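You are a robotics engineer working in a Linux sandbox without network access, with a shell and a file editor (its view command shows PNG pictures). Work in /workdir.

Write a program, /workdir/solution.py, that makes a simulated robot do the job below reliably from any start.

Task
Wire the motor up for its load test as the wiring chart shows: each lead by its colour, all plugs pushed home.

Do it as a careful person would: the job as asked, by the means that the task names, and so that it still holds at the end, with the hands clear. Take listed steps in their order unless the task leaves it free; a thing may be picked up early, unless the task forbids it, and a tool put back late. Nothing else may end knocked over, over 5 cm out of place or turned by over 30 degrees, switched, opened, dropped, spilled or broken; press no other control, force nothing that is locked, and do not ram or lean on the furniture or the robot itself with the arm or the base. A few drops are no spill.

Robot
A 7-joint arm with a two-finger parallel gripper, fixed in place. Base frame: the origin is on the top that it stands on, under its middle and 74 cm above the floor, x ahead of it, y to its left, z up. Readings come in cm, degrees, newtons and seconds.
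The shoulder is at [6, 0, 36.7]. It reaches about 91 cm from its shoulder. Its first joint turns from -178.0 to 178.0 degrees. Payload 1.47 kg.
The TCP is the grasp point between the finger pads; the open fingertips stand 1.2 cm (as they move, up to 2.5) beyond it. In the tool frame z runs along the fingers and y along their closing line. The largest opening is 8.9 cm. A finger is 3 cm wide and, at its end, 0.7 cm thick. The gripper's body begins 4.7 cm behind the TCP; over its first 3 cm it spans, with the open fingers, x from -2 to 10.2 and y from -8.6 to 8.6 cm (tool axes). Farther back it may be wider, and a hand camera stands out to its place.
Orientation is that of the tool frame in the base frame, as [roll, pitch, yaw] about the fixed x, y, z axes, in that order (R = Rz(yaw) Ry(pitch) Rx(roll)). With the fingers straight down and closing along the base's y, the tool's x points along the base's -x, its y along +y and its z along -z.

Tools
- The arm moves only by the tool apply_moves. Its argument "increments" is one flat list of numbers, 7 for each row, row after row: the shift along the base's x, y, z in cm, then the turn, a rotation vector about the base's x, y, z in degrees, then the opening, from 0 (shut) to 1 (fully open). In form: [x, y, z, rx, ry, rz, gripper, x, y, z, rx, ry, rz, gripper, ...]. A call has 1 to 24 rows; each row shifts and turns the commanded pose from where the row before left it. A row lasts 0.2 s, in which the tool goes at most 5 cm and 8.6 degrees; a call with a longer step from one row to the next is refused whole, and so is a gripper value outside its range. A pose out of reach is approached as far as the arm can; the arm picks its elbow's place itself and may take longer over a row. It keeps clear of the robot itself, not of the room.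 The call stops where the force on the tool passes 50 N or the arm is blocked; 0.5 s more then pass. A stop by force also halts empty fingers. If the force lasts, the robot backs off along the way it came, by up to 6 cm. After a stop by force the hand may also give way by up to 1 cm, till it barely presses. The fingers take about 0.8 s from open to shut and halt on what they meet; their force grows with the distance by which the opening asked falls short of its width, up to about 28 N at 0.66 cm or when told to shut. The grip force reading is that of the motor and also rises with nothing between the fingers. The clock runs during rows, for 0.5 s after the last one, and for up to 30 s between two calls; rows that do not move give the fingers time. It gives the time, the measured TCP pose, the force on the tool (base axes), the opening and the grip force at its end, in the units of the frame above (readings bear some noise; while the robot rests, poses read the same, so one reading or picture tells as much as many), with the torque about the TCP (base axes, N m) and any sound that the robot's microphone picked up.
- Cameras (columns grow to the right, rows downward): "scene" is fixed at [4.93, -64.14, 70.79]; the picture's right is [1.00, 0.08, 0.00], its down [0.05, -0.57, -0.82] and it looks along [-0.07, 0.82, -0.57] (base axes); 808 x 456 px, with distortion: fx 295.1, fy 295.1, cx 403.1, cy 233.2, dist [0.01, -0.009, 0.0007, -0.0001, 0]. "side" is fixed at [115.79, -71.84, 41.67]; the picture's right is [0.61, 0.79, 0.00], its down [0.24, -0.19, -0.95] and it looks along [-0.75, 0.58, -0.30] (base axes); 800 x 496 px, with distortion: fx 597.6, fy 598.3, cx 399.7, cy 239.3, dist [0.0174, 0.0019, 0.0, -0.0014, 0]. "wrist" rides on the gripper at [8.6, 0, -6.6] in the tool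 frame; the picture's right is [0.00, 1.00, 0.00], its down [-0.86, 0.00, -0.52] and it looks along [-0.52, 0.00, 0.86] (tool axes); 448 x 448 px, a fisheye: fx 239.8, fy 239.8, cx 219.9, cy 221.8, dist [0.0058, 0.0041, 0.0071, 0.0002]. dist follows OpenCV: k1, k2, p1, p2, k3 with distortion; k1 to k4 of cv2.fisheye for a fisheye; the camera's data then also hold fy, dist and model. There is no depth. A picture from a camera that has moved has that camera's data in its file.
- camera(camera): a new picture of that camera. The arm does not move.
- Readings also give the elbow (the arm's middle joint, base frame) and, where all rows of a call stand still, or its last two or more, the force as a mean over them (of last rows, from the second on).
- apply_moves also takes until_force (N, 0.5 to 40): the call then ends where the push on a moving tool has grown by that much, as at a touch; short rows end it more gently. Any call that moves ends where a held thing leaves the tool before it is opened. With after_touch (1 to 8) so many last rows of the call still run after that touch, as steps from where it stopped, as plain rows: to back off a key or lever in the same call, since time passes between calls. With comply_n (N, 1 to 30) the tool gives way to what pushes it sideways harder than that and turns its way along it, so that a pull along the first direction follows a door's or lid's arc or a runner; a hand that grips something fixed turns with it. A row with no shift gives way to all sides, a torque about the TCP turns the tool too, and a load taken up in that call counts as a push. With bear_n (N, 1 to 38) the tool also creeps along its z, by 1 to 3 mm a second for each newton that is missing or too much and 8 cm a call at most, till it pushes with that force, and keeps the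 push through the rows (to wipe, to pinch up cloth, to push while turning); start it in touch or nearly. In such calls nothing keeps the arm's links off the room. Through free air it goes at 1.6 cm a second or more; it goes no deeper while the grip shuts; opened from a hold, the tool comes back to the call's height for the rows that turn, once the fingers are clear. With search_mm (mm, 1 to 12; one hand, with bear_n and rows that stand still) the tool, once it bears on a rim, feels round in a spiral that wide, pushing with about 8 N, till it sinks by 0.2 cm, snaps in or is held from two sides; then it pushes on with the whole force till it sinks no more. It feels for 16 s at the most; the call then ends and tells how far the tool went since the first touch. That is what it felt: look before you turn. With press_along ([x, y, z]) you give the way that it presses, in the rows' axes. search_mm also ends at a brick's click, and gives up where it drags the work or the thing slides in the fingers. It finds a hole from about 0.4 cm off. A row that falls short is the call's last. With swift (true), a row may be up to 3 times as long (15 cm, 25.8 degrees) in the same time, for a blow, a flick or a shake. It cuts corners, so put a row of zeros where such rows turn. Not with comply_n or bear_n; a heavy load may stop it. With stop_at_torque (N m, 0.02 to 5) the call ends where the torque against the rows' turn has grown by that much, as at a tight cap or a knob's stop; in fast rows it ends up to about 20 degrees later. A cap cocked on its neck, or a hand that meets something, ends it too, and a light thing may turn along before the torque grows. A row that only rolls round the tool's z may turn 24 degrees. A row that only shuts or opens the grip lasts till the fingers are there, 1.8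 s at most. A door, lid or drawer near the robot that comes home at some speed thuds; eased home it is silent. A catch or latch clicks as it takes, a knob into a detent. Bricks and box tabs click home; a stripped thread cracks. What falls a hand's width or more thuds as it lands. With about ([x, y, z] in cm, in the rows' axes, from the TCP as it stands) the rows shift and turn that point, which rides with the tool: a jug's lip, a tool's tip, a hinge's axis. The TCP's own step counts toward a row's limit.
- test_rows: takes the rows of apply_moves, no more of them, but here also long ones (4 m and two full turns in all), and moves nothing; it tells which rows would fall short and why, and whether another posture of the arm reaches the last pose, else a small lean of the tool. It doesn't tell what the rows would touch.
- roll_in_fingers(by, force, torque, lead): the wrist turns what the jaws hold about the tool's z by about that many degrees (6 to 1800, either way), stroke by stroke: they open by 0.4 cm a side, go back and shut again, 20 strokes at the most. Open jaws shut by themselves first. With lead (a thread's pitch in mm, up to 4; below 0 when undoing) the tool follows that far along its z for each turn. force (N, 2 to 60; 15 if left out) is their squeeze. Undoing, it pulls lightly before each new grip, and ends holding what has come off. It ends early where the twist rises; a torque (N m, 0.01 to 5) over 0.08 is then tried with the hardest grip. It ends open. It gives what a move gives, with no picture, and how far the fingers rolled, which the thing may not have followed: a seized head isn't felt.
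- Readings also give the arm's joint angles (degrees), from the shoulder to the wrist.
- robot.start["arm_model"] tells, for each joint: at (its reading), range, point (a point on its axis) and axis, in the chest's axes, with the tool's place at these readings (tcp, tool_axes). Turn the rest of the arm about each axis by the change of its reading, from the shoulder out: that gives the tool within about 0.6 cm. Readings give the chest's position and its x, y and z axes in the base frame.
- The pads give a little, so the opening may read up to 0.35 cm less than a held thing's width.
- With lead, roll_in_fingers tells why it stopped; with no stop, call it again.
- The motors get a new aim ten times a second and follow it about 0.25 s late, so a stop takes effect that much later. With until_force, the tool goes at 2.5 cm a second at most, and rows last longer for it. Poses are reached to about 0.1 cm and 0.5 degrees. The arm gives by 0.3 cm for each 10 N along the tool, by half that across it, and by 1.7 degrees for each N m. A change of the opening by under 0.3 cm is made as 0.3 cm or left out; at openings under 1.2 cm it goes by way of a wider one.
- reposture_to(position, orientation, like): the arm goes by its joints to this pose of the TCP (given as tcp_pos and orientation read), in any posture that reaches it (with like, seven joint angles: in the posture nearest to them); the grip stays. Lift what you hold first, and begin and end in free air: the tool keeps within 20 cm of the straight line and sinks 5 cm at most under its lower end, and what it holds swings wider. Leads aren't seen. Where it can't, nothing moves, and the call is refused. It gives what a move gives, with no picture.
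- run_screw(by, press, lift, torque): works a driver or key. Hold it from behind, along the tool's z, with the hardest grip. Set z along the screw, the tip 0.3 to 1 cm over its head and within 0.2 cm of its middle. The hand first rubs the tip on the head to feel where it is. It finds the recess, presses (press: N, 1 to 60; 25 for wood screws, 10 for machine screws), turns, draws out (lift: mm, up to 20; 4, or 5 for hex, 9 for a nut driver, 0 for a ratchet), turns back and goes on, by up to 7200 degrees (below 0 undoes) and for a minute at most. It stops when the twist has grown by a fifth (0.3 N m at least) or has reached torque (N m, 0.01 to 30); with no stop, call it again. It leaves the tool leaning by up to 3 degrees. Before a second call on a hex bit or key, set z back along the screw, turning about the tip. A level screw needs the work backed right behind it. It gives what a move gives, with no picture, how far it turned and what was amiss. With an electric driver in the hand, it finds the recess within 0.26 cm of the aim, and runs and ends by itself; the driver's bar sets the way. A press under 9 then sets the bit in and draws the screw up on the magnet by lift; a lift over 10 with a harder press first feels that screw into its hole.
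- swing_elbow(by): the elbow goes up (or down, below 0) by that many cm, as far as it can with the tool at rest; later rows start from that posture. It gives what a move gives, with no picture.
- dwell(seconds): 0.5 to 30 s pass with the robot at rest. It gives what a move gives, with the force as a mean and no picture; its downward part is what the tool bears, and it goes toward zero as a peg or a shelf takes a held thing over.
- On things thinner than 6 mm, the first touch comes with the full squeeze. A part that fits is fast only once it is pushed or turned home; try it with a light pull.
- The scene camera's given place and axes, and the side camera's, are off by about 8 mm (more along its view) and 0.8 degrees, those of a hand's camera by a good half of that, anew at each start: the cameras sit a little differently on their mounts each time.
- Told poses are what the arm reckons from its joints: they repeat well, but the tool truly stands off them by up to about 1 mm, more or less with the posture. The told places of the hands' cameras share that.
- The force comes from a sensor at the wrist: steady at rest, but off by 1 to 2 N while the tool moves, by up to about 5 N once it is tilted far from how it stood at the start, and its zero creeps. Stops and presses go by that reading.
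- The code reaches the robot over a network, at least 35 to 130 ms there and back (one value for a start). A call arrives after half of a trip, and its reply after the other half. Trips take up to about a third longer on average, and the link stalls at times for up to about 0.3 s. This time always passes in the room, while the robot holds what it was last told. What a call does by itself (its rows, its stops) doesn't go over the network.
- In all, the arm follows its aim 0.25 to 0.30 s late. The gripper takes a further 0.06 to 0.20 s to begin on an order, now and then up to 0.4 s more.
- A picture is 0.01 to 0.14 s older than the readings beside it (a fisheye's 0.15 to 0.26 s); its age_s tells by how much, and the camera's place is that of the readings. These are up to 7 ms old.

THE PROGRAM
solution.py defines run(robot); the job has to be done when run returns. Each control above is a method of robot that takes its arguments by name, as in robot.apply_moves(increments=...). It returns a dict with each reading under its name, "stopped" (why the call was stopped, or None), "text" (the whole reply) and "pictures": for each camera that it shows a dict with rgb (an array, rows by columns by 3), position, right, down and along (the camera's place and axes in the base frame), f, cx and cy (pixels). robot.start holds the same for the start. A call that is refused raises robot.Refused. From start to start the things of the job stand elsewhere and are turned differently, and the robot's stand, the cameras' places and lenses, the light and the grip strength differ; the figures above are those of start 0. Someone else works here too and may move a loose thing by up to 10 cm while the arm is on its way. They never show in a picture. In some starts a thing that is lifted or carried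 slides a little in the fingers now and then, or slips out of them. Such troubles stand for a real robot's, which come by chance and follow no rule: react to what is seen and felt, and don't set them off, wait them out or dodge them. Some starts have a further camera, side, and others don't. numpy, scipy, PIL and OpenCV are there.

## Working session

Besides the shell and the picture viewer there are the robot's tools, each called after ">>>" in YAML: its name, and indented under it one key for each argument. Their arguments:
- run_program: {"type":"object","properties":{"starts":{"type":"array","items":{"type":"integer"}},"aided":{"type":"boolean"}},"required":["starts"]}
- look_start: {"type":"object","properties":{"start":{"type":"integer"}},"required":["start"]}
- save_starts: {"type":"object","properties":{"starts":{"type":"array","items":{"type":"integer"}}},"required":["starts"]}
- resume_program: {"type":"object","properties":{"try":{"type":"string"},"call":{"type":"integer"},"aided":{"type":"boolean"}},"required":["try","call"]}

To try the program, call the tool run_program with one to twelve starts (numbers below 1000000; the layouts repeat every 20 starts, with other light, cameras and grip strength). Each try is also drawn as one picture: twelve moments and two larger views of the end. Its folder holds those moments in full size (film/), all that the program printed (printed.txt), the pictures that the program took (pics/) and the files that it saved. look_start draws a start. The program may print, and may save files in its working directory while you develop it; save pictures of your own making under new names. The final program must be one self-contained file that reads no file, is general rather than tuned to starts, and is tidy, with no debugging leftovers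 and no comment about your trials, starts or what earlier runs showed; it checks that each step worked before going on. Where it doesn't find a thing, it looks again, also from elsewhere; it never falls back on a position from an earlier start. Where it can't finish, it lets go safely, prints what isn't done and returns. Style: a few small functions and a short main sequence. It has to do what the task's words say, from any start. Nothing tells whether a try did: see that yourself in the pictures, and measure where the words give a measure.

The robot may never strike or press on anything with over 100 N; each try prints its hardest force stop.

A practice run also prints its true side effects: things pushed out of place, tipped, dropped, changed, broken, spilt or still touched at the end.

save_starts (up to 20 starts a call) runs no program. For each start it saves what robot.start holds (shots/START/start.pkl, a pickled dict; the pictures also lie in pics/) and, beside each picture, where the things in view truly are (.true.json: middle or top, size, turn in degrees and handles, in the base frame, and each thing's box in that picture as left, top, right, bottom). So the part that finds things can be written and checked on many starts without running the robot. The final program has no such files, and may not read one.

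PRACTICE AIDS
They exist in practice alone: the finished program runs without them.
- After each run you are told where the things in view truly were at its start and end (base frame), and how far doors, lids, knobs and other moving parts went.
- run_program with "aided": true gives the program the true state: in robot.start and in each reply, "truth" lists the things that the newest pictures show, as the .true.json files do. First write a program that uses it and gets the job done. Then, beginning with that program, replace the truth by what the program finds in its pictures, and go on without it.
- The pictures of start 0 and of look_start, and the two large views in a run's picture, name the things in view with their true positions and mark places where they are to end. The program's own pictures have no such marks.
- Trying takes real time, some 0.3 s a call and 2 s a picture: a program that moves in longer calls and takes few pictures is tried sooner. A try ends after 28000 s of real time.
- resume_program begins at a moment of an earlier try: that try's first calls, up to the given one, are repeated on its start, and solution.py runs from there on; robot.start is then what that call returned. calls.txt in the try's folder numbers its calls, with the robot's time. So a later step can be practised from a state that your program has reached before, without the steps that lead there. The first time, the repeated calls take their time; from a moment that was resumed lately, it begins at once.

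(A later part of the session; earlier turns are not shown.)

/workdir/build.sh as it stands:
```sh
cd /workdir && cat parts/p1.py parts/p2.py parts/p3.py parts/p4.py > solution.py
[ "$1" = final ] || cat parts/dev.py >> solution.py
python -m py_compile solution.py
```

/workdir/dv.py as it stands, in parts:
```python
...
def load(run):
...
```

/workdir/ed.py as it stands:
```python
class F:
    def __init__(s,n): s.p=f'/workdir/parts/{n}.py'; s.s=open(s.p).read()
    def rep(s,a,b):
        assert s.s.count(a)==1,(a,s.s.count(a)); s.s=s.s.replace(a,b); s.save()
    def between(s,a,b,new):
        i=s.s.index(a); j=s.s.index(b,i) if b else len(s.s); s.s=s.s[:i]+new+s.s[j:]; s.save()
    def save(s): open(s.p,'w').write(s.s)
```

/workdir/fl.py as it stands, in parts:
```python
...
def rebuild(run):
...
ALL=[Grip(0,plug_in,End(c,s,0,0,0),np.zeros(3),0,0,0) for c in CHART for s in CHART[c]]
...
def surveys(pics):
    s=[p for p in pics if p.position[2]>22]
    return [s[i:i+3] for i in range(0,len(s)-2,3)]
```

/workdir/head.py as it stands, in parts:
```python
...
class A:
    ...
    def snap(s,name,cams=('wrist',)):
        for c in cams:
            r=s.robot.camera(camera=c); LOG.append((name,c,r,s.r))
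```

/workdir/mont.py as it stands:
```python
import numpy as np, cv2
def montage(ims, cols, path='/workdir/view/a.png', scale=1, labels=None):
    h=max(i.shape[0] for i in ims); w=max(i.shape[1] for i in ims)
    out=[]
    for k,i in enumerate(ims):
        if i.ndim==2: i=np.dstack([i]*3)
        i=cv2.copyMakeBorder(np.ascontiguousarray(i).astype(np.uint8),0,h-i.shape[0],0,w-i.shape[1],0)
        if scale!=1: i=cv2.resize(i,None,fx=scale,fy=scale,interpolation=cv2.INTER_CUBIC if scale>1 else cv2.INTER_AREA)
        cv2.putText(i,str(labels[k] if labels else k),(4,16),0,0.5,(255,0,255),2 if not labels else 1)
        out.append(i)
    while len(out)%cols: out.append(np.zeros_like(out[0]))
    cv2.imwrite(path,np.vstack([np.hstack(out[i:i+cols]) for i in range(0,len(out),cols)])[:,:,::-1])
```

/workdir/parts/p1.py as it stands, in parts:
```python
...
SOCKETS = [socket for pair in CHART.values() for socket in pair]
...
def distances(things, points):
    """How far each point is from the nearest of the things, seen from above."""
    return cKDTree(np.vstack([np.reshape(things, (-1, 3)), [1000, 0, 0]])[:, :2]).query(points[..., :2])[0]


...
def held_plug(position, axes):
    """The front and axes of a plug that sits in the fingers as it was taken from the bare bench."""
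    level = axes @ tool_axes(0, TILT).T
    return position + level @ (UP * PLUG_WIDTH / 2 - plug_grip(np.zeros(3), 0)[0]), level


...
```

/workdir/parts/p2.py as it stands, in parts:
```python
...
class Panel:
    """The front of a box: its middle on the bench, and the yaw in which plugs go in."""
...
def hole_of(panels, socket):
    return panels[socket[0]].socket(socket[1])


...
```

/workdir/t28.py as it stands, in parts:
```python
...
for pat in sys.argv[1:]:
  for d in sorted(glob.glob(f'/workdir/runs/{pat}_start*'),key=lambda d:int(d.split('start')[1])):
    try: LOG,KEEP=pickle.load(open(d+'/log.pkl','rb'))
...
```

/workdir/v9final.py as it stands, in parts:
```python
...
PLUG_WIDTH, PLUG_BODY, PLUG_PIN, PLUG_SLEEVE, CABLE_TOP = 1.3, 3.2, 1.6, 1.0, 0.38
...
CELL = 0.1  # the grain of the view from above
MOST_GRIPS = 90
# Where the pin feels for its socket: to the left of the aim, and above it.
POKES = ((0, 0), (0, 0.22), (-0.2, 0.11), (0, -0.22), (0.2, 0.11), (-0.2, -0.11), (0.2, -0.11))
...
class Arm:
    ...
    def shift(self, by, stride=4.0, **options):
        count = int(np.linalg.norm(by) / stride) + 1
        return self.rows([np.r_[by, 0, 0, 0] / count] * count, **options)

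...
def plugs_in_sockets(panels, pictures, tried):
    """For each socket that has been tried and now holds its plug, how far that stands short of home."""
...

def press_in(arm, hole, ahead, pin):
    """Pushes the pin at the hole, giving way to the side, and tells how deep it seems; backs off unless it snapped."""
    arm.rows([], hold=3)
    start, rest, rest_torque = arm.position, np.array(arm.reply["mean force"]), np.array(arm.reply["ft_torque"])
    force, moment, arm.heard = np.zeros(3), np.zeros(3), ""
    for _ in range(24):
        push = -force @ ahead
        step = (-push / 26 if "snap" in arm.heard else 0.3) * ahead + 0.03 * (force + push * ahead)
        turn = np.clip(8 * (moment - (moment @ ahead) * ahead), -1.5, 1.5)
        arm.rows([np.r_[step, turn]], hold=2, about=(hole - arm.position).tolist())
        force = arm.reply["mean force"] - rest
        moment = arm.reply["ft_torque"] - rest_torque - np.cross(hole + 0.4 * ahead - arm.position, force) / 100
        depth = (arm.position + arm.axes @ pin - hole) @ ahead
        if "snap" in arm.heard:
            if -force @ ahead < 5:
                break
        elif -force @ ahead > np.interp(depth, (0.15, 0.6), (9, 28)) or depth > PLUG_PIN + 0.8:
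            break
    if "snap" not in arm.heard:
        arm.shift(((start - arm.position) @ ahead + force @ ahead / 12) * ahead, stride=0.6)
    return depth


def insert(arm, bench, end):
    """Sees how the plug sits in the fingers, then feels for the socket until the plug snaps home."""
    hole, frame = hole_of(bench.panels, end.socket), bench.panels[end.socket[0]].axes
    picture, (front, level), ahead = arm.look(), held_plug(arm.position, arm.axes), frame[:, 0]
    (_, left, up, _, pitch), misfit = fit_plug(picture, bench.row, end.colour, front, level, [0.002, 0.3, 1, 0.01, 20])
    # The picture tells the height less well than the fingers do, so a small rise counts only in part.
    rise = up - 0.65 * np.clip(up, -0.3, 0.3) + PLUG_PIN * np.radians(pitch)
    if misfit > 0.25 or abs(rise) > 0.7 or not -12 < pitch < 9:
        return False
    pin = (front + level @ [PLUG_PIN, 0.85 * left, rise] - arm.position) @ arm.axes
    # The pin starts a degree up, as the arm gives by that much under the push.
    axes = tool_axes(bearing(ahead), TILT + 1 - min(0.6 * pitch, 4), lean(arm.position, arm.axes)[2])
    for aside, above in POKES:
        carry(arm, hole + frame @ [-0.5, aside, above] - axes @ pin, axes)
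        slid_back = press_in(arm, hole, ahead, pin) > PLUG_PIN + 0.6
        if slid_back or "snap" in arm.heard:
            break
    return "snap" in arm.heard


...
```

>>> run_program:
  starts: [210,211,212,213,214,215,216,217,218,219]

```text
start 210: the program ran to its end; ended at 1340 s after 604 calls; force stops 0; side effects: none; picture: runs/031_start210/film.png
truly, at the start (base frame, cm): red test lead middle [28.3, -19.1, 0.3]; red test plug middle [14.6, -24.0, 0.7], turned 111.0 degrees; red test plug middle [42.0, -13.7, 0.7], turned 86.0 degrees; yellow test lead middle [59.9, -20.3, 0.4]; yellow test plug middle [46.4, -26.4, 0.7], turned 27.0 degrees; yellow test plug middle [73.9, -15.2, 0.7], turned -157.0 degrees; blue test lead middle [50.0, -22.3, 0.4]; blue test plug middle [22.0, -14.8, 0.7], turned -10.0 degrees; blue test plug middle [78.3, -28.7, 0.7], turned -114.0 degrees; green test lead middle [46.0, -27.3, 0.3]; green test plug middle [12.7, -34.0, 0.7], turned -153.0 degrees; green test plug middle [79.0, -20.3, 0.7], turned 168.0 degrees
truly, at the end (base frame, cm): red test lead middle [39.6, -19.3, 2.6]; red test plug middle [35.8, -12.8, 4.2], turned 103.0 degrees; red test plug middle [46.8, -12.8, 4.2], turned 0.0 degrees; yellow test lead middle [59.8, -21.0, 3.1]; yellow test plug middle [53.2, -12.8, 4.2], turned 24.0 degrees; yellow test plug middle [64.2, -12.8, 4.2], turned -91.0 degrees; blue test lead middle [52.0, -24.2, 1.4]; blue test plug middle [31.0, -12.8, 4.2], turned 38.0 degrees; blue test plug middle [69.0, -12.8, 4.2], turned -165.0 degrees; green test lead middle [49.1, -25.3, 1.5]; green test plug middle [26.2, -12.8, 4.2], turned 71.0 degrees; green test plug middle [73.8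, -12.8, 4.2], turned -175.0 degrees
All eight plugs are home.

start 211: the program ran to its end; ended at 4276 s after 1731 calls; force stops 0; side effects: none; picture: runs/031_start211/film.png
truly, at the start (base frame, cm): red test lead middle [32.4, -19.0, 0.4]; red test plug middle [17.6, -20.8, 0.7], turned 162.0 degrees; red test plug middle [47.3, -17.2, 0.7], turned 8.0 degrees; yellow test lead middle [72.8, -10.1, 0.3]; yellow test plug middle [57.9, -11.8, 0.7], turned -141.0 degrees; yellow test plug middle [87.2, -7.1, 0.7], turned -156.0 degrees; blue test lead middle [57.9, -15.8, 0.3]; blue test plug middle [29.2, -10.8, 0.7], turned -126.0 degrees; blue test plug middle [86.6, -21.8, 0.7], turned 41.0 degrees; green test lead middle [41.3, -17.6, 0.4]; green test plug middle [7.6, -19.8, 0.7], turned -152.0 degrees; green test plug middle [74.8, -15.9, 0.7], turned 5.0 degrees
truly, at the end (base frame, cm): red test lead middle [39.3, -15.2, 4.4]; red test plug middle [35.8, -7.8, 4.2], turned 1.0 degrees; red test plug middle [46.8, -7.9, 4.2], turned -3.0 degrees; yellow test lead middle [58.5, -16.1, 3.5]; yellow test plug middle [53.2, -7.8, 4.2], turned 180.0 degrees; yellow test plug middle [64.2, -7.8, 4.2], turned -180.0 degrees; blue test lead middle [49.9, -17.3, 1.6]; blue test plug middle [31.0, -7.8, 4.2], turned -106.0 degrees; blue test plug middle [69.0, -7.8, 4.2], turned 18.0 degrees; green test lead middle [49.4, -20.0, 2.0]; green test plug middle [26.2, -7.8, 4.2], turned 180.0 degrees; green test plug middle [73.8, -7.8, 4.2], turned -22.0 degrees
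Trouble: the fingers did not get all the way down
Trouble: the fingers did not get all the way down
Trouble: the lead is caught
Trouble: the red plug did not go in
Trouble: the lead is caught
Trouble: the fingers did not get all the way down
Trouble: the fingers did not get all the way down
Trouble: the green plug did not go in
All eight plugs are home.

start 212: the program ran to its end; ended at 1414 s after 654 calls; force stops 0; side effects: none; picture: runs/031_start212/film.png
truly, at the start (base frame, cm): red test lead middle [41.1, -4.3, 0.3]; red test plug middle [27.4, -10.4, 0.7], turned -141.0 degrees; red test plug middle [54.7, 1.7, 0.7], turned 163.0 degrees; yellow test lead middle [73.3, -5.4, 0.3]; yellow test plug middle [59.2, -10.4, 0.7], turned -124.0 degrees; yellow test plug middle [87.3, -0.4, 0.7], turned -173.0 degrees; blue test lead middle [37.7, -13.3, 0.3]; blue test plug middle [8.4, -15.2, 0.7], turned -171.0 degrees; blue test plug middle [67.1, -11.5, 0.7], turned 165.0 degrees; green test lead middle [40.9, -20.9, 0.3]; green test plug middle [7.0, -20.6, 0.7], turned -147.0 degrees; green test plug middle [74.8, -21.2, 0.7], turned -157.0 degrees
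truly, at the end (base frame, cm): red test lead middle [40.1, -6.0, 3.5]; red test plug middle [35.8, 2.2, 4.2], turned 45.0 degrees; red test plug middle [46.8, 2.2, 4.2], turned -118.0 degrees; yellow test lead middle [59.6, -6.1, 3.3]; yellow test plug middle [53.2, 2.2, 4.2], turned 36.0 degrees; yellow test plug middle [64.2, 2.2, 4.2], turned -170.0 degrees; blue test lead middle [50.5, -9.4, 1.6]; blue test plug middle [31.0, 2.2, 4.2], turned 25.0 degrees; blue test plug middle [69.0, 2.2, 4.2], turned -159.0 degrees; green test lead middle [50.0, -10.4, 1.6]; green test plug middle [26.2, 2.2, 4.2], turned 175.0 degrees; green test plug middle [73.8, 2.2, 4.2], turned -95.0 degrees
Trouble: the arm was stopped in row 2: the held thing left the tool; the commanded pose is now the measured one
All eight plugs are home.

start 213: the program ran to its end; ended at 2014 s after 930 calls; force stops 0; side effects: none; picture: runs/031_start213/film.png
truly, at the start (base frame, cm): red test lead middle [37.1, -14.2, 0.4]; red test plug middle [23.3, -8.9, 0.7], turned -154.0 degrees; red test plug middle [51.6, -17.6, 1.0], turned 96.0 degrees; yellow test lead middle [57.9, -17.8, 0.3]; yellow test plug middle [44.2, -22.8, 0.7], turned -117.0 degrees; yellow test plug middle [72.5, -14.8, 0.7], turned 169.0 degrees; blue test lead middle [46.2, -15.5, 0.3]; blue test plug middle [17.4, -21.2, 0.7], turned -170.0 degrees; blue test plug middle [75.0, -9.8, 0.7], turned -178.0 degrees; green test lead middle [41.6, -32.5, 0.3]; green test plug middle [7.7, -31.6, 0.7], turned -148.0 degrees; green test plug middle [75.4, -33.4, 0.7], turned -158.0 degrees
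truly, at the end (base frame, cm): red test lead middle [40.0, -15.9, 3.3]; red test plug middle [35.8, -7.8, 4.2], turned 17.0 degrees; red test plug middle [46.8, -7.8, 4.2], turned -40.0 degrees; yellow test lead middle [58.8, -15.9, 3.1]; yellow test plug middle [53.2, -7.8, 4.2], turned 165.0 degrees; yellow test plug middle [64.2, -7.8, 4.2], turned -158.0 degrees; blue test lead middle [50.5, -19.1, 3.2]; blue test plug middle [69.0, -7.8, 4.2], turned 33.0 degrees; blue test plug middle [31.0, -7.8, 4.2], turned -174.0 degrees; green test lead middle [50.5, -20.1, 1.4]; green test plug middle [26.2, -7.8, 4.2], turned 104.0 degrees; green test plug middle [73.8, -7.8, 4.2], turned -76.0 degrees
Trouble: the lead is caught
Trouble: the fingers did not get all the way down
All eight plugs are home.

start 214: the program ran to its end; ended at 1419 s after 636 calls; force stops 0; side effects: none; picture: runs/031_start214/film.png
truly, at the start (base frame, cm): red test lead middle [25.5, -19.2, 0.3]; red test plug middle [11.4, -14.6, 0.7], turned 177.0 degrees; red test plug middle [39.7, -23.9, 0.7], turned 121.0 degrees; yellow test lead middle [67.2, -13.8, 0.3]; yellow test plug middle [52.3, -13.5, 0.7], turned -145.0 degrees; yellow test plug middle [82.1, -14.0, 0.7], turned 167.0 degrees; blue test lead middle [47.4, -27.5, 0.3]; blue test plug middle [18.1, -29.8, 0.7], turned -170.0 degrees; blue test plug middle [76.7, -25.2, 0.7], turned 166.0 degrees; green test lead middle [46.4, -33.9, 0.3]; green test plug middle [12.5, -33.1, 0.7], turned -148.0 degrees; green test plug middle [80.3, -34.8, 0.7], turned -158.0 degrees
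truly, at the end (base frame, cm): red test lead middle [39.8, -20.8, 3.3]; red test plug middle [35.8, -12.8, 4.2], turned 12.0 degrees; red test plug middle [46.8, -12.8, 4.2], turned 109.0 degrees; yellow test lead middle [59.5, -21.0, 3.3]; yellow test plug middle [53.2, -12.8, 4.2], turned 124.0 degrees; yellow test plug middle [64.2, -12.8, 4.2], turned -128.0 degrees; blue test lead middle [50.7, -24.9, 1.5]; blue test plug middle [31.0, -12.8, 4.2], turned 17.0 degrees; blue test plug middle [69.0, -12.8, 4.2], turned -96.0 degrees; green test lead middle [49.4, -25.8, 1.6]; green test plug middle [26.2, -12.8, 4.2], turned 43.0 degrees; green test plug middle [73.8, -12.8, 4.2], turned -172.0 degrees
All eight plugs are home.

start 215: the program ran to its end; ended at 1303 s after 664 calls; force stops 0; side effects: none; picture: runs/031_start215/film.png
truly, at the start (base frame, cm): red test lead middle [30.6, -16.5, 0.3]; red test plug middle [16.2, -20.1, 0.7], turned -151.0 degrees; red test plug middle [45.1, -13.0, 0.7], turned 153.0 degrees; yellow test lead middle [73.7, -10.9, 0.3]; yellow test plug middle [59.2, -14.4, 0.7], turned -130.0 degrees; yellow test plug middle [88.1, -7.3, 0.7], turned -179.0 degrees; blue test lead middle [49.3, -20.2, 0.3]; blue test plug middle [20.4, -25.6, 0.7], turned -164.0 degrees; blue test plug middle [78.2, -14.9, 0.7], turned 172.0 degrees; green test lead middle [43.4, -28.2, 0.3]; green test plug middle [9.5, -30.3, 0.7], turned -143.0 degrees; green test plug middle [77.2, -26.2, 0.7], turned -153.0 degrees
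truly, at the end (base frame, cm): red test lead middle [40.1, -16.0, 3.2]; red test plug middle [35.8, -7.8, 4.2], turned 73.0 degrees; red test plug middle [46.8, -7.8, 4.2], turned -132.0 degrees; yellow test lead middle [58.1, -16.1, 3.9]; yellow test plug middle [53.2, -8.0, 4.2], turned -142.0 degrees; yellow test plug middle [64.2, -7.8, 4.2], turned -180.0 degrees; blue test lead middle [50.8, -19.7, 1.4]; blue test plug middle [31.0, -7.8, 4.2], turned -46.0 degrees; blue test plug middle [69.0, -7.8, 4.2], turned 39.0 degrees; green test lead middle [49.8, -20.9, 1.5]; green test plug middle [26.2, -7.8, 4.2], turned 84.0 degrees; green test plug middle [73.8, -7.8, 4.2], turned -145.0 degrees
All eight plugs are home.

start 216: the program ran to its end; ended at 2270 s after 989 calls; force stops 0; side effects: none; picture: runs/031_start216/film.png
truly, at the start (base frame, cm): red test lead middle [22.5, -15.3, 0.3]; red test plug middle [7.7, -14.4, 0.7], turned -169.0 degrees; red test plug middle [37.4, -16.2, 0.7], turned 136.0 degrees; yellow test lead middle [61.2, -17.8, 0.3]; yellow test plug middle [46.5, -19.6, 0.7], turned -162.0 degrees; yellow test plug middle [76.1, -17.0, 0.7], turned -168.0 degrees; blue test lead middle [40.8, -25.9, 0.3]; blue test plug middle [12.1, -21.8, 0.7], turned 103.0 degrees; blue test plug middle [69.9, -29.4, 0.7], turned 68.0 degrees; green test lead middle [36.2, -24.5, 0.3]; green test plug middle [2.9, -30.6, 0.7], turned -139.0 degrees; green test plug middle [69.6, -18.7, 0.7], turned -120.0 degrees
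truly, at the end (base frame, cm): red test lead middle [40.1, -21.0, 3.7]; red test plug middle [35.8, -12.8, 4.2], turned -11.0 degrees; red test plug middle [46.8, -12.8, 4.2], turned -151.0 degrees; yellow test lead middle [58.9, -21.0, 3.3]; yellow test plug middle [53.2, -12.8, 4.2], turned 18.0 degrees; yellow test plug middle [64.2, -12.8, 4.2], turned -163.0 degrees; blue test lead middle [51.9, -24.2, 1.9]; blue test plug middle [31.0, -12.9, 4.2], turned 9.0 degrees; blue test plug middle [69.0, -12.8, 4.2], turned 1.0 degrees; green test lead middle [48.0, -23.4, 2.1]; green test plug middle [26.2, -12.8, 4.2], turned 5.0 degrees; green test plug middle [73.8, -12.8, 4.2], turned -175.0 degrees
Trouble: the lead is caught
Trouble: the green lead does not lie as it seemed to
Trouble: the green lead does not lie as it seemed to
All eight plugs are home.

start 217: the program ran to its end; ended at 1539 s after 708 calls; force stops 0; side effects: none; picture: runs/031_start217/film.png
truly, at the start (base frame, cm): red test lead middle [29.8, -11.7, 0.3]; red test plug middle [15.1, -12.9, 0.7], turned 158.0 degrees; red test plug middle [44.5, -8.4, 0.7], turned 167.0 degrees; yellow test lead middle [55.7, -17.2, 0.3]; yellow test plug middle [41.1, -19.8, 0.7], turned -134.0 degrees; yellow test plug middle [70.4, -14.6, 0.7], turned 178.0 degrees; blue test lead middle [43.0, -13.5, 0.3]; blue test plug middle [13.7, -16.7, 0.7], turned -169.0 degrees; blue test plug middle [72.2, -10.1, 0.7], turned -175.0 degrees; green test lead middle [42.7, -30.5, 0.3]; green test plug middle [8.8, -29.5, 0.7], turned -148.0 degrees; green test plug middle [76.6, -31.5, 0.7], turned -158.0 degrees
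truly, at the end (base frame, cm): red test lead middle [39.8, -15.8, 3.2]; red test plug middle [35.8, -7.8, 4.2], turned 58.0 degrees; red test plug middle [46.8, -7.8, 4.2], turned -175.0 degrees; yellow test lead middle [59.9, -15.6, 3.8]; yellow test plug middle [53.2, -7.8, 4.2], turned 56.0 degrees; yellow test plug middle [64.2, -7.8, 4.2], turned -1.0 degrees; blue test lead middle [50.2, -19.9, 1.8]; blue test plug middle [31.0, -7.8, 4.2], turned 29.0 degrees; blue test plug middle [69.0, -7.8, 4.2], turned -164.0 degrees; green test lead middle [49.6, -21.0, 1.5]; green test plug middle [26.2, -7.8, 4.2], turned 36.0 degrees; green test plug middle [73.8, -7.8, 4.2], turned -111.0 degrees
All eight plugs are home.

start 218: the program ran to its end; ended at 1554 s after 703 calls; force stops 0; side effects: none; picture: runs/031_start218/film.png
truly, at the start (base frame, cm): red test lead middle [32.6, -13.3, 0.3]; red test plug middle [18.7, -18.0, 0.7], turned 151.0 degrees; red test plug middle [46.5, -8.9, 0.7], turned 31.0 degrees; yellow test lead middle [74.9, -10.2, 0.3]; yellow test plug middle [61.2, -15.9, 0.7], turned -124.0 degrees; yellow test plug middle [88.7, -4.5, 0.7], turned -167.0 degrees; blue test lead middle [46.3, -10.9, 0.3]; blue test plug middle [17.1, -13.3, 0.7], turned 118.0 degrees; blue test plug middle [75.6, -8.7, 0.7], turned -140.0 degrees; green test lead middle [49.9, -22.7, 0.3]; green test plug middle [16.0, -21.6, 0.7], turned -148.0 degrees; green test plug middle [83.8, -23.8, 0.7], turned -158.0 degrees
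truly, at the end (base frame, cm): red test lead middle [39.2, -15.1, 2.8]; red test plug middle [35.8, -7.8, 4.2], turned 11.0 degrees; red test plug middle [46.8, -7.8, 4.2], turned -172.0 degrees; yellow test lead middle [59.9, -15.9, 3.1]; yellow test plug middle [53.2, -7.8, 4.2], turned 97.0 degrees; yellow test plug middle [64.2, -7.8, 4.2], turned -119.0 degrees; blue test lead middle [51.1, -19.2, 1.7]; blue test plug middle [31.0, -7.8, 4.2], turned 39.0 degrees; blue test plug middle [69.0, -7.8, 4.2], turned -152.0 degrees; green test lead middle [49.9, -20.1, 1.5]; green test plug middle [26.2, -7.8, 4.2], turned 50.0 degrees; green test plug middle [73.8, -7.8, 4.2], turned -84.0 degrees
All eight plugs are home.

start 219: the program ran to its end; ended at 1692 s after 765 calls; force stops 0; side effects: none; picture: runs/031_start219/film.png
truly, at the start (base frame, cm): red test lead middle [40.2, -9.3, 0.3]; red test plug middle [25.6, -12.6, 0.7], turned -154.0 degrees; red test plug middle [54.7, -6.0, 0.7], turned 147.0 degrees; yellow test lead middle [58.6, -9.7, 0.8]; yellow test plug middle [45.0, -3.7, 0.7], turned 30.0 degrees; yellow test plug middle [72.5, -15.2, 0.7], turned -162.0 degrees; blue test lead middle [56.2, -16.6, 0.3]; blue test plug middle [27.4, -22.0, 0.7], turned 41.0 degrees; blue test plug middle [85.5, -13.3, 0.7], turned -163.0 degrees; green test lead middle [41.9, -20.6, 0.3]; green test plug middle [8.5, -15.5, 0.7], turned 179.0 degrees; green test plug middle [75.4, -25.8, 0.7], turned -178.0 degrees
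truly, at the end (base frame, cm): red test lead middle [41.6, -10.6, 3.3]; red test plug middle [35.8, -2.8, 4.2], turned 121.0 degrees; red test plug middle [46.8, -2.8, 4.2], turned -166.0 degrees; yellow test lead middle [60.3, -10.3, 3.5]; yellow test plug middle [53.2, -2.8, 4.2], turned -174.0 degrees; yellow test plug middle [64.2, -2.8, 4.2], turned -171.0 degrees; blue test lead middle [51.9, -14.1, 1.7]; blue test plug middle [31.0, -2.8, 4.2], turned 29.0 degrees; blue test plug middle [69.0, -2.8, 4.2], turned -112.0 degrees; green test lead middle [48.9, -13.0, 2.2]; green test plug middle [26.2, -2.8, 4.2], turned -119.0 degrees; green test plug middle [73.8, -2.8, 4.2], turned 180.0 degrees
All eight plugs are home.
```

```bash
cd /workdir && ls runs/031_start215 runs/031_start215/film | head -40; head -3 runs/031_start215/calls.txt | cut -c1-400; grep -c . runs/031_start215/calls.txt; grep -n -i "snap" runs/031_start215/calls.txt | cut -c1-300 | head -20
```

```text
runs/031_start215:
calls.txt
film
film.png
pics
printed.txt
solution.py

runs/031_start215/film:
00_0s.png
01_47s.png
02_99s.png
03_144s.png
04_203s.png
05_295s.png
06_471s.png
07_654s.png
08_849s.png
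09_992s.png
10_1163s.png
11_1303s.png
1 6.8 s apply_moves
2 9.2 s reposture_to
3 12.5 s apply_moves
663
```

View /workdir/runs/031_start215/film.png

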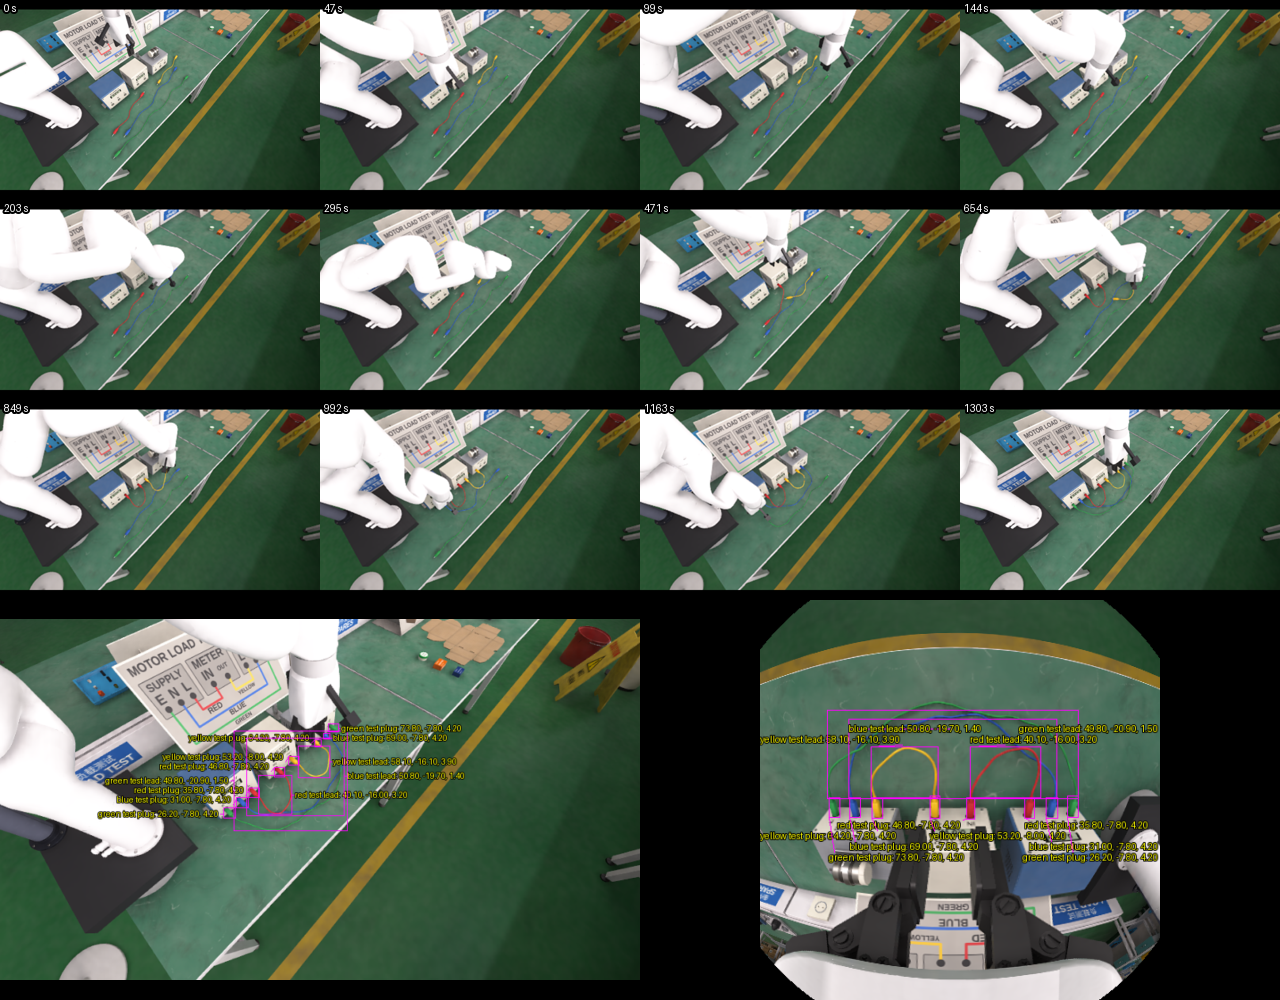

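```bash
cd /workdir && cat > t30.py <<'EOF'
from fl import *
import sys
panels,pics=rebuild(sys.argv[1])
S=surveys(pics)
for g in S:
    pl=plugs_in_sockets(panels,g,ALL)
    print(g[0].n,{f'{a[:2]}{b}':round(float(v),2) for (a,b),v in pl.items()})
EOF
python t30.py 031_start215; cat push.py | head -30
```

```text
121 {}
145 {}
174 {}
238 {'meIN': 0.01}
284 {'meIN': -0.03, 'suL': -0.01}
311 {'meIN': 0.01, 'suL': 0.01}
339 {'meIN': -0.01, 'suL': -0.0}
436 {'meIN': -0.0, 'suL': 0.01, 'meOUT': 0.24}
463 {'meIN': 0.02, 'suL': 0.03, 'meOUT': 0.22}
511 {'meIN': 0.01, 'suL': 0.0, 'meOUT': 0.22, 'moL': 0.1}
555 {'suN': 0.08, 'meIN': 0.01, 'suL': -0.01, 'meOUT': 0.23, 'moL': 0.08}
603 {'moN': 0.04, 'suN': 0.07, 'meIN': 0.0, 'suL': -0.02, 'meOUT': 0.23, 'moL': 0.09}
666 {'moN': 0.07, 'suN': 0.08, 'suE': 0.13, 'meIN': 0.01, 'suL': 0.0, 'meOUT': 0.24, 'moL': 0.11}
711 {'moN': 0.07, 'suN': 0.09, 'moE': 0.1, 'suE': 0.12, 'meIN': 0.01, 'suL': 0.01, 'meOUT': 0.23, 'moL': 0.08}
import sys
from dv import *
LOG,KEEP,panels,pics=load(sys.argv[1]); fr=panels['meter'].axes
for n,name,k,r in LOG:
    if int(sys.argv[2])<=n<=int(sys.argv[3]) and 'tcp_pos' in r:
        tcp=np.array(r['tcp_pos']); ax=Rotation.from_euler('xyz',r['orientation'],degrees=True).as_matrix()
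        if 'about' in k:
            hole=prev+k['about']; F=r['mean force']-rest; M=r['ft_torque']-rt-np.cross(hole+.4*fr[:,0]-tcp,F)/100
            f,l=held_plug(tcp,ax); tip=(f+l[:,0]*1.6-hole)@fr
            print(n,'tip',tip.round(2),'lean',(lean(tcp,ax)-[panels['meter'].yaw,0,0]).round(1),'F',(F@fr).round(1),'M',(M@fr).round(2),r.get('heard',''))
        elif 'mean force' in r: rest=np.array(r['mean force']); rt=np.array(r['ft_torque']); print(n,'--')
        prev=tcp
```

```bash
cd /workdir && cat > t31.py <<'EOF'
import sys
from dv import *
rows=[]
for pat in sys.argv[1:]:
  for d in sorted(glob.glob(f'/workdir/runs/{pat}_start*')):
    LOG,KEEP=pickle.load(open(d+'/log.pkl','rb')); panels={n:Panel(n,*v) for n,v in KEEP['panels'].items()}
    fr=panels['meter'].axes; seq=[]
    for n,name,k,r in LOG:
        if 'tcp_pos' not in r: continue
        tcp=np.array(r['tcp_pos']); ax=Rotation.from_euler('xyz',r['orientation'],degrees=True).as_matrix()
        if 'about' in k and 'mean force' in r:
            hole=prev+k['about']; F=(r['mean force']-rest)@fr
            f,l=held_plug(tcp,ax); tip=(f+l[:,0]*1.6-hole)@fr
            seq.append((n,tip[0],-F[0],np.hypot(*F[1:]),'snap' in str(r.get('heard','')),hole))
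        else:
            if any(s[4] for s in seq):
                i=[s[4] for s in seq].index(True)
                sock=min(SOCKETS,key=lambda s:distances(hole_of(panels,s),seq[i][5]))
                nxt=[st[1] for st in KEEP['steps'] if st[0]>n]
                short=nxt[0].get(sock,np.nan) if nxt else np.nan
                fin=np.median(list(KEEP['steps'][-1][1].values()))
                rows.append((seq[i-1][1],seq[i-1][2],seq[i][1],seq[i][2],seq[i][3],len(seq)-i,seq[-1][1],seq[-1][2],short-fin,d.split('/')[-1],seq[i][0]))
            seq=[]
            if 'mean force' in r: rest=np.array(r['mean force'])
        prev=tcp
A=np.array([r[:9] for r in rows]); print(len(A))
for j,nm in enumerate('d_before F_before d_snap F_snap lat n_after d_end F_end short'.split()): print(nm,np.nanpercentile(A[:,j],[0,5,25,50,75,95,100]).round(2))
for r in sorted(rows,key=lambda r:-np.nan_to_num(r[8]))[:10]: print(np.round(r[:9],2),r[9:])
EOF
python t31.py 026 027 029
```

```text
242
d_before [0.72 0.91 1.06 1.15 1.22 1.34 1.52]
F_before [11.29 12.52 14.16 15.08 17.21 22.28 27.81]
d_snap [1.16 1.38 1.52 1.58 1.66 1.78 1.97]
F_snap [ 9.01 10.27 12.48 13.76 15.8  20.23 27.21]
lat [0.06 0.28 0.57 1.   1.48 2.21 4.24]
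n_after [2. 2. 2. 3. 4. 4. 5.]
d_end [1.16 1.38 1.51 1.58 1.65 1.78 1.98]
F_end [-2.64  0.39  2.99  3.56  4.1   4.78  4.97]
short [-0.19 -0.1  -0.04 -0.    0.04  0.09  0.26]
[ 0.99 16.06  1.4  11.66  1.    2.    1.4  -0.12  0.26] ('029_start126', 1005)
[ 1.25 22.15  1.75 20.49  1.72  5.    1.75  4.36  0.2 ] ('026_start50', 695)
[ 1.03 12.15  1.4  11.88  1.96  2.    1.43 -0.51  0.19] ('029_start131', 1063)
[ 0.72 13.1   1.17 10.04  1.23  2.    1.16  0.63  0.18] ('029_start126', 964)
[ 1.36 20.11  1.57 22.1   2.57  3.    1.53  2.97  0.17] ('029_start131', 370)
[ 1.2  11.29  1.52 10.15  0.68  2.    1.52  0.81  0.16] ('026_start42', 874)
[ 0.91 19.    1.4  18.27  0.35  4.    1.4   4.66  0.1 ] ('026_start26', 805)
[ 1.33 15.22  1.54 16.37  1.    2.    1.53  3.89  0.1 ] ('027_start60', 829)
[ 1.09 14.76  1.53 11.97  1.77  2.    1.52  0.07  0.1 ] ('026_start59', 615)
[ 1.01 18.43  1.44 15.47  1.33  2.    1.43  0.94  0.1 ] ('027_start69', 585)
```

```bash
cd /workdir && python - <<'EOF'
from ed import F
f=F('p4')
f.between('''def press_in(arm''','''def insert(arm''','''def press_in(arm, hole, ahead, pin):
    """Pushes the pin at the hole, giving way to the side, and tells how deep it seems.

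    After a snap it pushes on until the plug sits firm, then eases off; without one it backs away.
    """
    arm.rows([], hold=3)
    start, rest, rest_torque = arm.position, np.array(arm.reply["mean force"]), np.array(arm.reply["ft_torque"])
    force, moment, push, seated, arm.heard = np.zeros(3), np.zeros(3), 0.0, False, ""
    for _ in range(28):
        step = (-push / 30 if seated else 0.3) * ahead + 0.03 * (force + push * ahead)
        turn = np.clip(8 * (moment - (moment @ ahead) * ahead), -1.5, 1.5)
        arm.rows([np.r_[step, turn]], hold=2, about=(hole - arm.position).tolist())
        force = arm.reply["mean force"] - rest
        moment = arm.reply["ft_torque"] - rest_torque - np.cross(hole + 0.4 * ahead - arm.position, force) / 100
        push, depth = -force @ ahead, (arm.position + arm.axes @ pin - hole) @ ahead
        if "snap" in arm.heard:
            if seated and push < 5:
                break
            seated = seated or push > FIRM_PUSH or depth > PLUG_PIN + 0.8
        elif push > np.interp(depth, (0.15, 0.6), (9, 28)) or depth > PLUG_PIN + 0.8:
            break
    if "snap" not in arm.heard:
        arm.shift(((start - arm.position) @ ahead - push / 12) * ahead, stride=0.6)
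    return depth


''')
f=F('p1'); f.rep("MOST_GRIPS = 90\n","FIRM_PUSH = 17.0  # seats a plug that has snapped in\nMOST_GRIPS = 90\n")
EOF
sh build.sh
```

```text
(no output)
```

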